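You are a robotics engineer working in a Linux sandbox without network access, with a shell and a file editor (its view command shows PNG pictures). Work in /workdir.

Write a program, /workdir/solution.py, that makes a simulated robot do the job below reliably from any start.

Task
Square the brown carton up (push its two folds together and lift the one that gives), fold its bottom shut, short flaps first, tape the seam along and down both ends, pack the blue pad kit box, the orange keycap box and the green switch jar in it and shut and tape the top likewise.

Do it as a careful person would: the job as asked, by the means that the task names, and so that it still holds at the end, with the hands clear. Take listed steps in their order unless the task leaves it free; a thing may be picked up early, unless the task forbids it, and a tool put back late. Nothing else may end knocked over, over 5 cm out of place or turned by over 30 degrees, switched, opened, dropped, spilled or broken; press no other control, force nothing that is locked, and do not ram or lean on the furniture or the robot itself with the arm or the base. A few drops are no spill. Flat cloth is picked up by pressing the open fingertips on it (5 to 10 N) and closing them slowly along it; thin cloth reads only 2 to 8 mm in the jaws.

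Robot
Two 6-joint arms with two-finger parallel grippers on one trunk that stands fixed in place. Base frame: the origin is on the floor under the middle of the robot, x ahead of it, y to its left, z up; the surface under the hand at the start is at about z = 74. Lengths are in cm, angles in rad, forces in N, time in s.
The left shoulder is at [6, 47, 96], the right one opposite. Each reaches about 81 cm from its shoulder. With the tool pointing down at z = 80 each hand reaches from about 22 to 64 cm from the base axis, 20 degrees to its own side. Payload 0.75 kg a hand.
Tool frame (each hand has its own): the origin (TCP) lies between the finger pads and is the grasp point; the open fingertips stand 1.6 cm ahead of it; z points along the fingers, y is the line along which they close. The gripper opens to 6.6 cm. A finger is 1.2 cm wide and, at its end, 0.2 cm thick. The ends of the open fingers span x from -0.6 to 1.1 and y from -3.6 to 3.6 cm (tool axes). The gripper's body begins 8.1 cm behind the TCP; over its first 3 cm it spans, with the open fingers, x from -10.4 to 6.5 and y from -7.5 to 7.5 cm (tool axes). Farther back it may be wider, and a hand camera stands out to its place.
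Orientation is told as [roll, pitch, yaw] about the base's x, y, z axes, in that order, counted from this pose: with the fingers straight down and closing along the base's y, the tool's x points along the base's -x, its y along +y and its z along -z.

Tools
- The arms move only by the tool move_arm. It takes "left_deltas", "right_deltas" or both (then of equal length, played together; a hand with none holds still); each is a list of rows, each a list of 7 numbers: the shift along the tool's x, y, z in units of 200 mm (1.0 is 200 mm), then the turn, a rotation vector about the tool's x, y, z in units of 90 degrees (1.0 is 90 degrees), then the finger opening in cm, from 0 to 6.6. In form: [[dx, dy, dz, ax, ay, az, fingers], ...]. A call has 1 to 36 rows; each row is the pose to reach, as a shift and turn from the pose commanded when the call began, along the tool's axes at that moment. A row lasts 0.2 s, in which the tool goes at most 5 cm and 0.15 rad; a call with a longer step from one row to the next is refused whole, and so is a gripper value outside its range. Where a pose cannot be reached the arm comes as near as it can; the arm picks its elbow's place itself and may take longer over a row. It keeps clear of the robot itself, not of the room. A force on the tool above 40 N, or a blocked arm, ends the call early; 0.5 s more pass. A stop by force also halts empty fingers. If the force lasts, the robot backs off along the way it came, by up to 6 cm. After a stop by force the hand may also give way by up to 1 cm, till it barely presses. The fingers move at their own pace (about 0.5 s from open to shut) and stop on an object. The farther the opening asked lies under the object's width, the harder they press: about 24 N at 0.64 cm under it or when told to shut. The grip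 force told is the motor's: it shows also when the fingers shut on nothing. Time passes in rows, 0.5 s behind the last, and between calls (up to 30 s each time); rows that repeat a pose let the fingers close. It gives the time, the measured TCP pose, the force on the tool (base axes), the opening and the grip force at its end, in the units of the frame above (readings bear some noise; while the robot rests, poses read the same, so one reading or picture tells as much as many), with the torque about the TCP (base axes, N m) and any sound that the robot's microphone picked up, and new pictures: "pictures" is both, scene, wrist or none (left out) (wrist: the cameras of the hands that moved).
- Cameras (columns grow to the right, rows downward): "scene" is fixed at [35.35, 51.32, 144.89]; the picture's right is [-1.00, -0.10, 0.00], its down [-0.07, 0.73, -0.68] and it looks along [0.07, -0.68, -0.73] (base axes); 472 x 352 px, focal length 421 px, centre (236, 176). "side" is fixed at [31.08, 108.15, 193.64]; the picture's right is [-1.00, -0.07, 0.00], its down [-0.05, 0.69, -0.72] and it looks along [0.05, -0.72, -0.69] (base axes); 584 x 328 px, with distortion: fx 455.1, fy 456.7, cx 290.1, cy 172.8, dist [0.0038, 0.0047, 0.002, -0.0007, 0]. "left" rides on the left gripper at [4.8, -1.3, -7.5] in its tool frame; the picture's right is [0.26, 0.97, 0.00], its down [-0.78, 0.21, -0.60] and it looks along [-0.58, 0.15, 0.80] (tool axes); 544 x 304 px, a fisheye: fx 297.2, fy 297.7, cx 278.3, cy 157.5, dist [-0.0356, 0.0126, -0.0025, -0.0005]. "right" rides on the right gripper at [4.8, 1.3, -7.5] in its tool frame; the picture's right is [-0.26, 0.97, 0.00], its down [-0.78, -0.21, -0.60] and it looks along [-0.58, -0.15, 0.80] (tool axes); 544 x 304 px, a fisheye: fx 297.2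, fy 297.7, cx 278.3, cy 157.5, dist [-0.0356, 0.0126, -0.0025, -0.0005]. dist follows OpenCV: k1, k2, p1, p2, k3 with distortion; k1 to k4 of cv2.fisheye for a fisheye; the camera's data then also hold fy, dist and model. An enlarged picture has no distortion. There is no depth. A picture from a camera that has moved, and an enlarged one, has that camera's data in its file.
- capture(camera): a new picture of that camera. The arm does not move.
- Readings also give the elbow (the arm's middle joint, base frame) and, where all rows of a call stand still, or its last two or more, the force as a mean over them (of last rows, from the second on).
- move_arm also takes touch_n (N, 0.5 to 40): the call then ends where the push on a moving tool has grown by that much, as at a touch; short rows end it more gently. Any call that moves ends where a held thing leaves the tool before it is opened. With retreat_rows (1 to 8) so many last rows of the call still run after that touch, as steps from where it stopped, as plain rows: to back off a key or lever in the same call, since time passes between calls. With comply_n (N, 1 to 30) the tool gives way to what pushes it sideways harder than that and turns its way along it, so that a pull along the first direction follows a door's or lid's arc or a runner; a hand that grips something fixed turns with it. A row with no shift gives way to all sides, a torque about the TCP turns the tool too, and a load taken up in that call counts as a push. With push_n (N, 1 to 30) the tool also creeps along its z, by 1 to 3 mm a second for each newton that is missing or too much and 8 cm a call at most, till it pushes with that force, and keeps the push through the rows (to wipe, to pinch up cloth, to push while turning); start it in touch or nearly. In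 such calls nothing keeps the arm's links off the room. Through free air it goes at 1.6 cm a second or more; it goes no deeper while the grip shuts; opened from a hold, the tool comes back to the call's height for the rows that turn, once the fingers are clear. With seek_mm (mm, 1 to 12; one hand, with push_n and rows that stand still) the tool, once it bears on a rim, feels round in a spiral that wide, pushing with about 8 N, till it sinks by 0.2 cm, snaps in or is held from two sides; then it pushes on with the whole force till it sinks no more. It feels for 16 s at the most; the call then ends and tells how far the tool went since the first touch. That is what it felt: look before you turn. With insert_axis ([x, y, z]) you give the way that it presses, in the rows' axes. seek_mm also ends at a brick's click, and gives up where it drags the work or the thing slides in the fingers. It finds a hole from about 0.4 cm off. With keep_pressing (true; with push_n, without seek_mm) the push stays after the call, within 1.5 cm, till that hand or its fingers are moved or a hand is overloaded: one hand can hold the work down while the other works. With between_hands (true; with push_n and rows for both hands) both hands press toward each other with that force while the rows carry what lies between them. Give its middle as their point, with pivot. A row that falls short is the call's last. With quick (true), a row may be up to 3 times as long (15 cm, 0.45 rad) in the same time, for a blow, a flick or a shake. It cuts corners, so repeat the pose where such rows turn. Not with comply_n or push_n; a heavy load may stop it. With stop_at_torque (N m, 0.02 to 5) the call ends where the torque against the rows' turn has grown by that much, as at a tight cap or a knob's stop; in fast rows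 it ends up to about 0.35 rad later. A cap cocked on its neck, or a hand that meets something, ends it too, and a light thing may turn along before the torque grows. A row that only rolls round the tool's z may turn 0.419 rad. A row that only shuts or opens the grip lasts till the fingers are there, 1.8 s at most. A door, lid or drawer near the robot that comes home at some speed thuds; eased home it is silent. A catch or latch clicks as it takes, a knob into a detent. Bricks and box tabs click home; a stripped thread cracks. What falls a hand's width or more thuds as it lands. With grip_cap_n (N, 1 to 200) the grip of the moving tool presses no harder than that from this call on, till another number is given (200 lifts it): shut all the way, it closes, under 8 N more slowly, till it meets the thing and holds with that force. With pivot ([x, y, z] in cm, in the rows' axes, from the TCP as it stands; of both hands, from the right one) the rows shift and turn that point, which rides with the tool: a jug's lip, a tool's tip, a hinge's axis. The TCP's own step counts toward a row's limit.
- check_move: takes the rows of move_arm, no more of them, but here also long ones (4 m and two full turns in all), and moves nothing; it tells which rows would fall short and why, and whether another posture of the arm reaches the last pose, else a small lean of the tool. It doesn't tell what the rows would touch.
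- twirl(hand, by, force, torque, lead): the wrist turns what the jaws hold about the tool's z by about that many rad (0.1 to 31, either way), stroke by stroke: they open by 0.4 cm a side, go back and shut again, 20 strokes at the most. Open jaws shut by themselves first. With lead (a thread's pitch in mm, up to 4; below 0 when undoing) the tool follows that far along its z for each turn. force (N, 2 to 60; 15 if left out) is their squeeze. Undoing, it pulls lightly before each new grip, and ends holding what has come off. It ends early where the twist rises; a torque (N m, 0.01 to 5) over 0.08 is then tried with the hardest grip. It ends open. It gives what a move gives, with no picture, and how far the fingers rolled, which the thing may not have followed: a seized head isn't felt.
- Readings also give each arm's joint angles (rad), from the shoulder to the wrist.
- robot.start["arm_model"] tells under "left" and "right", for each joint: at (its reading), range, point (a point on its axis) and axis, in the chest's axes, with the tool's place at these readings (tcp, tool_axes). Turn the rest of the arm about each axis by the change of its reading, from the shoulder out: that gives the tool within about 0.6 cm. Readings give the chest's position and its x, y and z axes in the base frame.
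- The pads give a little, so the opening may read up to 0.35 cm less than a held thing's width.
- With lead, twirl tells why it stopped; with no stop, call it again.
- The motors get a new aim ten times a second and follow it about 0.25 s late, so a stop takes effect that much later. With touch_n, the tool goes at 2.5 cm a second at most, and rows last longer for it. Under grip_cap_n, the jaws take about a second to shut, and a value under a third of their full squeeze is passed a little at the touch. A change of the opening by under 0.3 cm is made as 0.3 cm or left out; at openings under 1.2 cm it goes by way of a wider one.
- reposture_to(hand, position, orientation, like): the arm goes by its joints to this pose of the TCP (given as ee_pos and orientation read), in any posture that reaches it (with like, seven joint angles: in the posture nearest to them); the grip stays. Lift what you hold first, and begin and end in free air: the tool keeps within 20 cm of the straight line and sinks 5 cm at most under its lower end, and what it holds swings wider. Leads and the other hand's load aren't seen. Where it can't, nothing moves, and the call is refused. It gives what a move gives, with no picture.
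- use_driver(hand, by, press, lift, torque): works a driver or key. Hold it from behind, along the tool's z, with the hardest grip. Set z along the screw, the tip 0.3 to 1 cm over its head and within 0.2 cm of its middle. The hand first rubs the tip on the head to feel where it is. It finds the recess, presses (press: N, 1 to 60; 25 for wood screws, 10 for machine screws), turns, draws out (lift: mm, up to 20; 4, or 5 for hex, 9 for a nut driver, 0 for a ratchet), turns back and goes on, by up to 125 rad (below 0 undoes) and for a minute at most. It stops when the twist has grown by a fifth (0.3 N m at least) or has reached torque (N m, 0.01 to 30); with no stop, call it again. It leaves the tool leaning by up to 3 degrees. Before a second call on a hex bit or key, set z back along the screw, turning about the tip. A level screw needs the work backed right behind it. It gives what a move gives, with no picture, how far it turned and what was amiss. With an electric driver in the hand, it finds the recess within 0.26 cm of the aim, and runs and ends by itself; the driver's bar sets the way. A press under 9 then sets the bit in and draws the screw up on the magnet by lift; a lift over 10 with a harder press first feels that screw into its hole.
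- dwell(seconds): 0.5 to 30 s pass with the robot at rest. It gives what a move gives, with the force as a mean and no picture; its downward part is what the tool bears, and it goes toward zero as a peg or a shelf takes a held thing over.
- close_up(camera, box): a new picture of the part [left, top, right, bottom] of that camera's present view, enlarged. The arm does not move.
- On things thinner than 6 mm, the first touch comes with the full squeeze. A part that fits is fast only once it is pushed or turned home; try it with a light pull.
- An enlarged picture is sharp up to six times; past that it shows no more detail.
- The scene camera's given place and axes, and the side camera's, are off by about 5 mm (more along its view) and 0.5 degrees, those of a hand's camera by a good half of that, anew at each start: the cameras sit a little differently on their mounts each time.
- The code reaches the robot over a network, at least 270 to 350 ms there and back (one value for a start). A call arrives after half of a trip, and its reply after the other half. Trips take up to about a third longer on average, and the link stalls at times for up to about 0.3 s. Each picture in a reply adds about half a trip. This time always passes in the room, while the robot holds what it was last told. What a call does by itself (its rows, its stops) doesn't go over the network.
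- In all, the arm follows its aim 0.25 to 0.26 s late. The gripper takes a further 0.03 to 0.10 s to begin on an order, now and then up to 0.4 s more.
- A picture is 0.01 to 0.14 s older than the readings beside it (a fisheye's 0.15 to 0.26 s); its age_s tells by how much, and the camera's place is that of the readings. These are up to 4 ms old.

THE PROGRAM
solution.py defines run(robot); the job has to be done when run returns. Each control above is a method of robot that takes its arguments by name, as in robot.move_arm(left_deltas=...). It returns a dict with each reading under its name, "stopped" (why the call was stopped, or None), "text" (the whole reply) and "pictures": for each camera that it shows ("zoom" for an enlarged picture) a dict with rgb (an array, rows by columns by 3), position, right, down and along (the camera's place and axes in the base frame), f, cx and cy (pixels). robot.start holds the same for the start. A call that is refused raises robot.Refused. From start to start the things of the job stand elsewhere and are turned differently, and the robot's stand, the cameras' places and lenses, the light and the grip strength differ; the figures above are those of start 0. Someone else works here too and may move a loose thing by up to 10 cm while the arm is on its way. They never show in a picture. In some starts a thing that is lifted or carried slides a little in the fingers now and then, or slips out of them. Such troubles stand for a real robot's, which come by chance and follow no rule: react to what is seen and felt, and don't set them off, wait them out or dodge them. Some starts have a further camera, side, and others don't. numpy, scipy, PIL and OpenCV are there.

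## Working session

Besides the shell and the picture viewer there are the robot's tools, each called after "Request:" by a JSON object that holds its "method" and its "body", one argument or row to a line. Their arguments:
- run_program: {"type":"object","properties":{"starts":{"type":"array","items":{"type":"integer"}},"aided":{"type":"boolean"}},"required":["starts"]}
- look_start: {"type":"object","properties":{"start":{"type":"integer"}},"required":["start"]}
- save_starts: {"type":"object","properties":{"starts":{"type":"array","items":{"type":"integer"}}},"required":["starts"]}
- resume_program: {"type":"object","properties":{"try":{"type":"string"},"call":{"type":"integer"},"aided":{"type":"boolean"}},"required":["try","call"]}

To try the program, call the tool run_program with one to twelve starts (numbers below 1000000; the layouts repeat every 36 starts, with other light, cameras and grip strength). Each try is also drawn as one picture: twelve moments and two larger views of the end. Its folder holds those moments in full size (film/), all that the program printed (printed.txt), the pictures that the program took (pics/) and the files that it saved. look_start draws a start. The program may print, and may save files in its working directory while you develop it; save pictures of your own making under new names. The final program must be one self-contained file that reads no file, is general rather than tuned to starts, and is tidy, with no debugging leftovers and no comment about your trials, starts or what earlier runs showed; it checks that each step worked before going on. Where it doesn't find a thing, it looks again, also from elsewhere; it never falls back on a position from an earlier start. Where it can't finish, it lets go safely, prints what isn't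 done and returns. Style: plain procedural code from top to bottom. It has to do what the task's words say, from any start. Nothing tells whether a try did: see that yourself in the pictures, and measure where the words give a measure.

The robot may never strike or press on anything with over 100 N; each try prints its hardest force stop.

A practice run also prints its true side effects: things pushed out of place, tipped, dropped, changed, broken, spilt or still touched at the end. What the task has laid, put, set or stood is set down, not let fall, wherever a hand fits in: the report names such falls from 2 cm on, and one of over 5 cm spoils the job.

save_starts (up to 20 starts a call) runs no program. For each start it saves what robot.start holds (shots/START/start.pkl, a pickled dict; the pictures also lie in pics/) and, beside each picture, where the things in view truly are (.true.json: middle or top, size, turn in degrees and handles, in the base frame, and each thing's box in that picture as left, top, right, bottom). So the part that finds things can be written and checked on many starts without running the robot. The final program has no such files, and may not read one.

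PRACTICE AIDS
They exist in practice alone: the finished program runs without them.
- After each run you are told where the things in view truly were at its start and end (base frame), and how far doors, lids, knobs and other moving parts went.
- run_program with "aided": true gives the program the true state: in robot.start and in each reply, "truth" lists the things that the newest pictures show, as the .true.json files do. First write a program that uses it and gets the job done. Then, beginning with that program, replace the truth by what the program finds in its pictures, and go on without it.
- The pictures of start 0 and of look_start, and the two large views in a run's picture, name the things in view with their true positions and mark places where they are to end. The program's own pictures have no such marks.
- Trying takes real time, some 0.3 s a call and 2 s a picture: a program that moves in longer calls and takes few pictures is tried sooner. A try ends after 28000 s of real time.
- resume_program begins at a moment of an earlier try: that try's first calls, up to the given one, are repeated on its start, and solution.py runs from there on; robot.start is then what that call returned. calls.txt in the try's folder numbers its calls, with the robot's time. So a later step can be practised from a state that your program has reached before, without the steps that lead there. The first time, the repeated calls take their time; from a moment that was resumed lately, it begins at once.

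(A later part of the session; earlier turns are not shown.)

View /tmp/sheet.png

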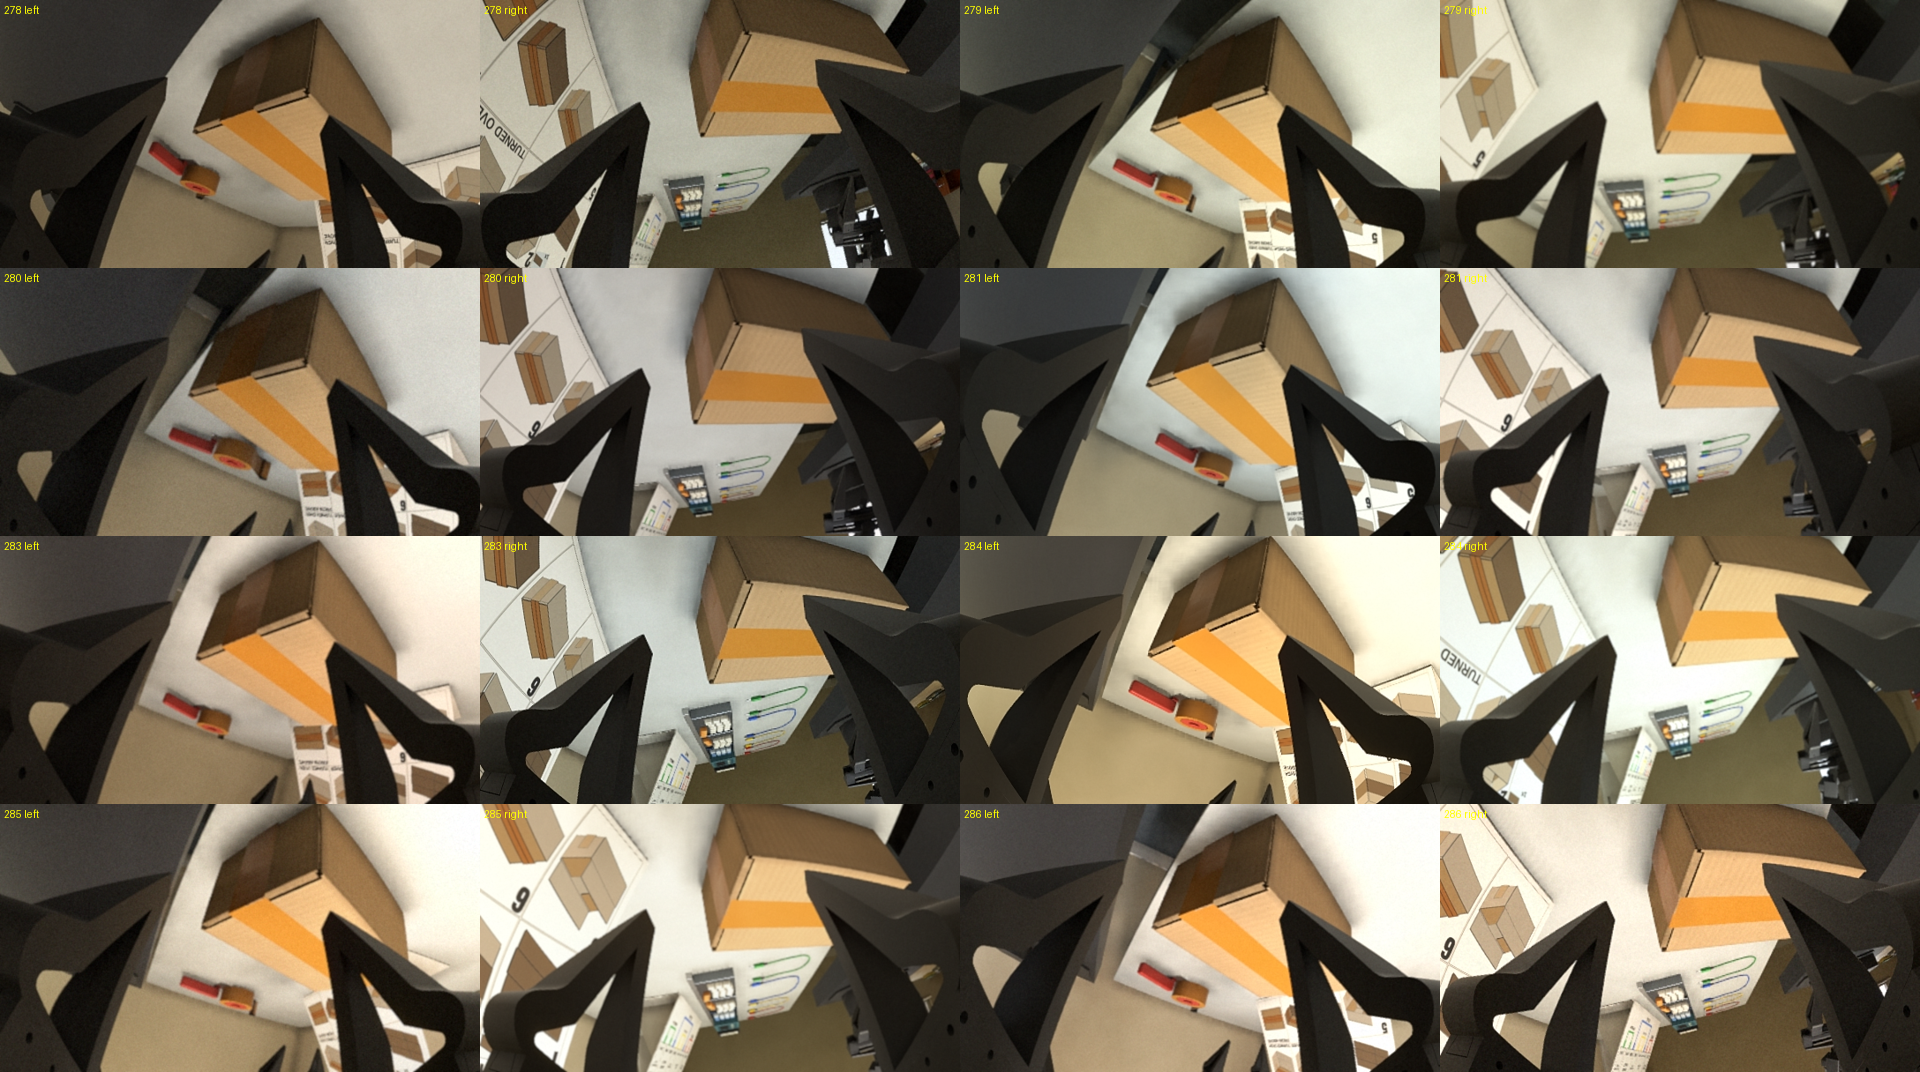

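View /tmp/sheet119.png

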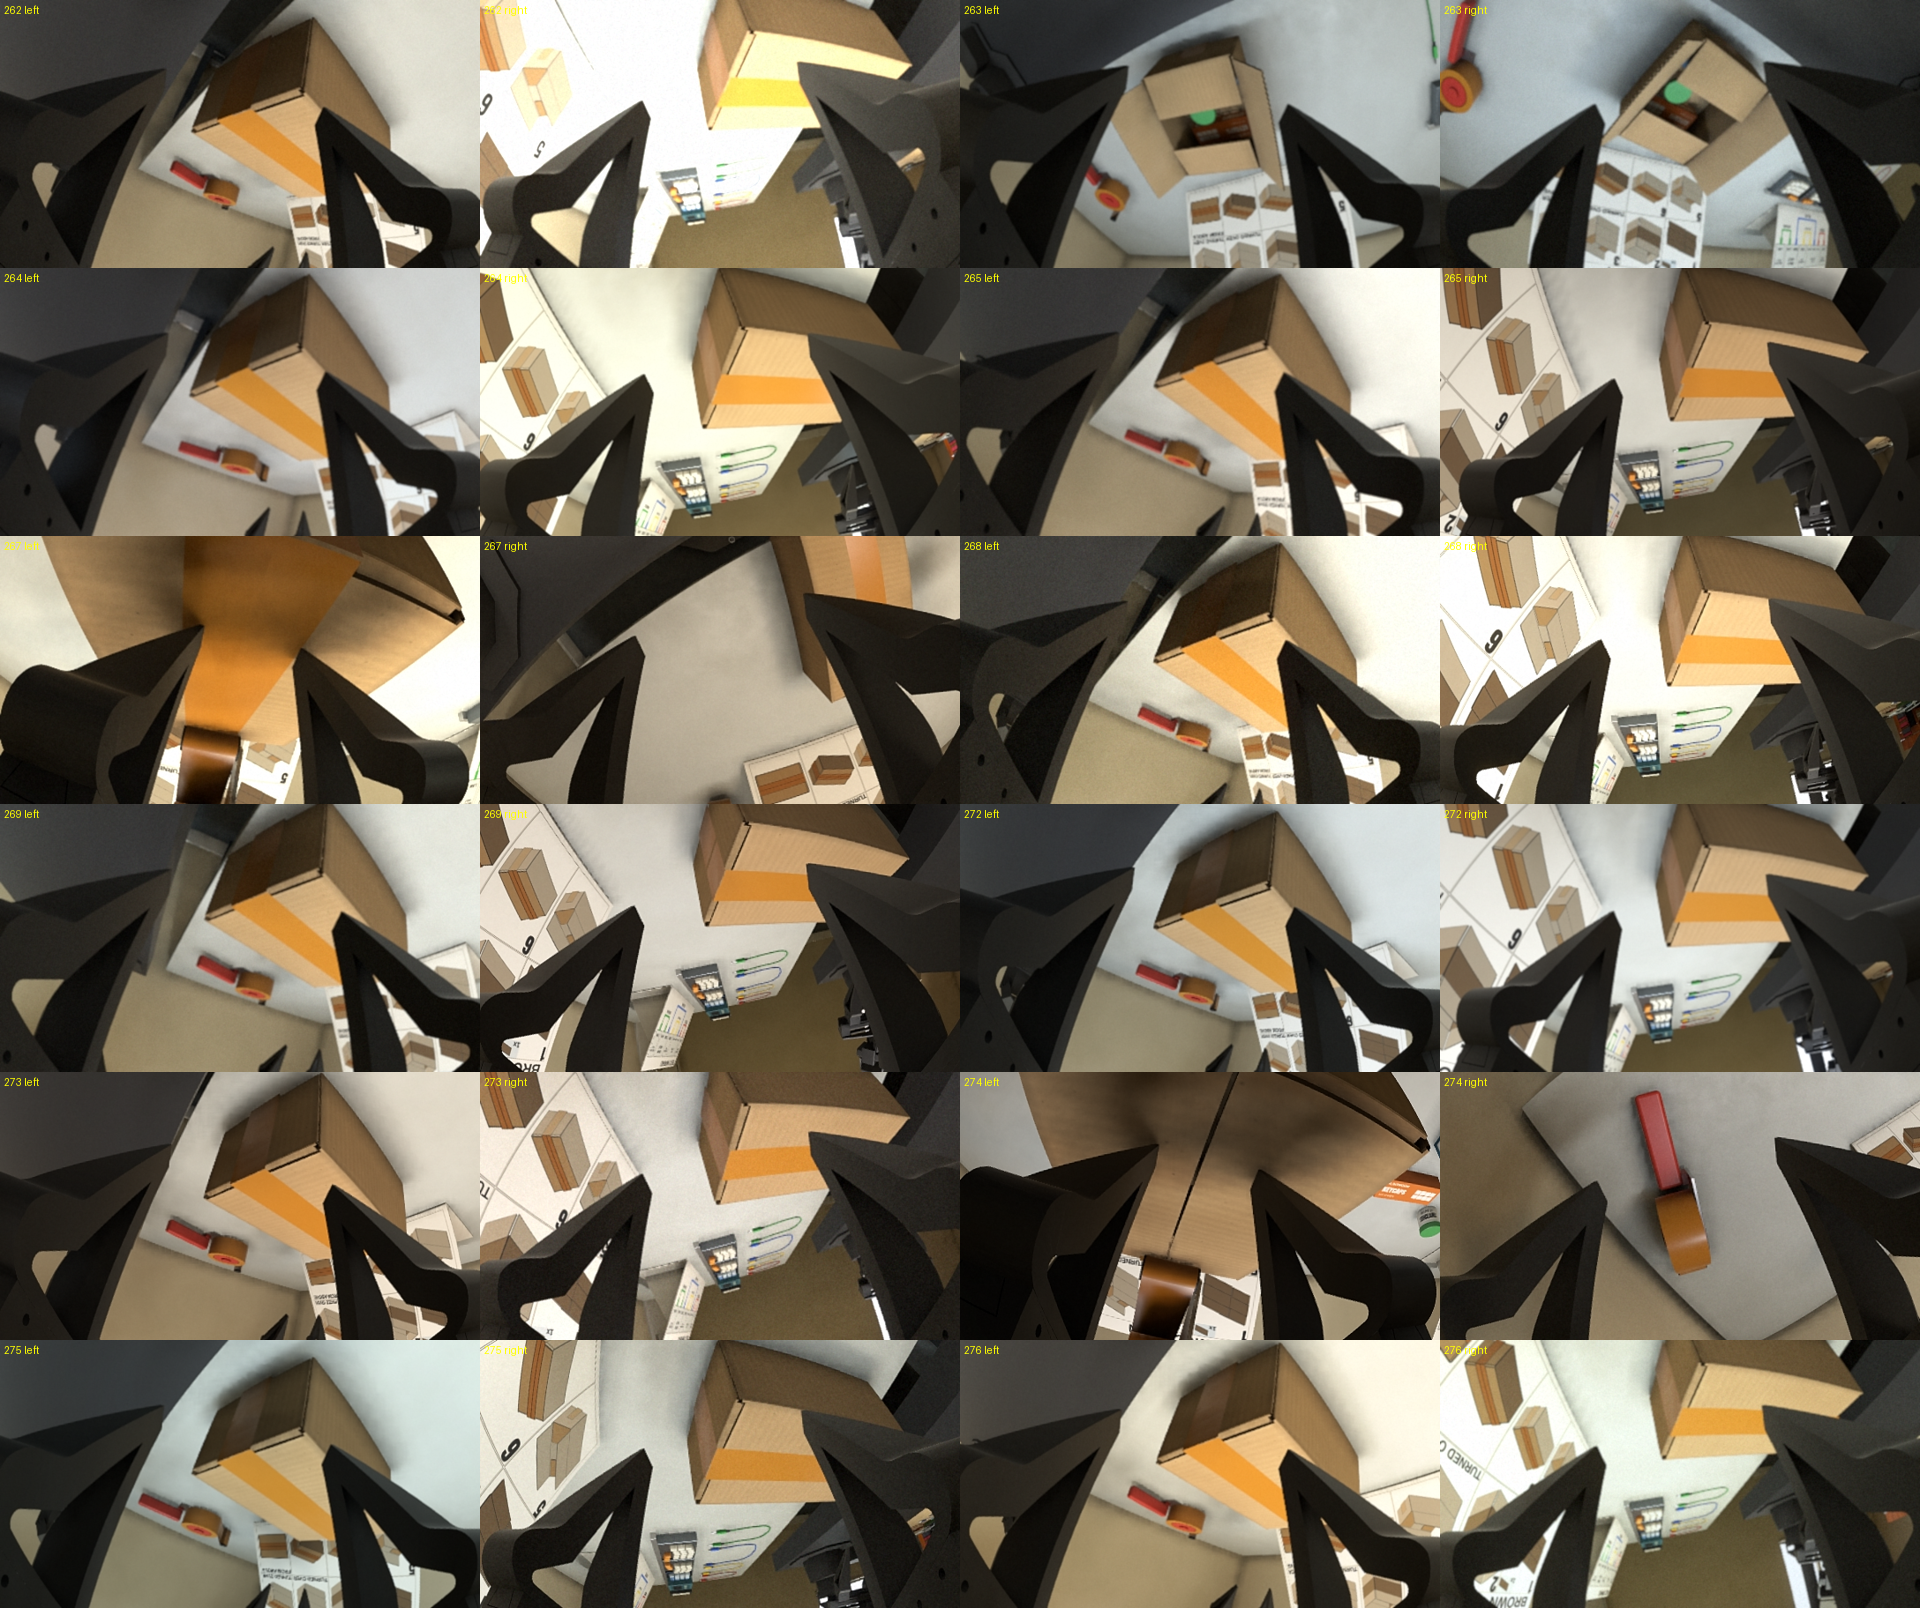

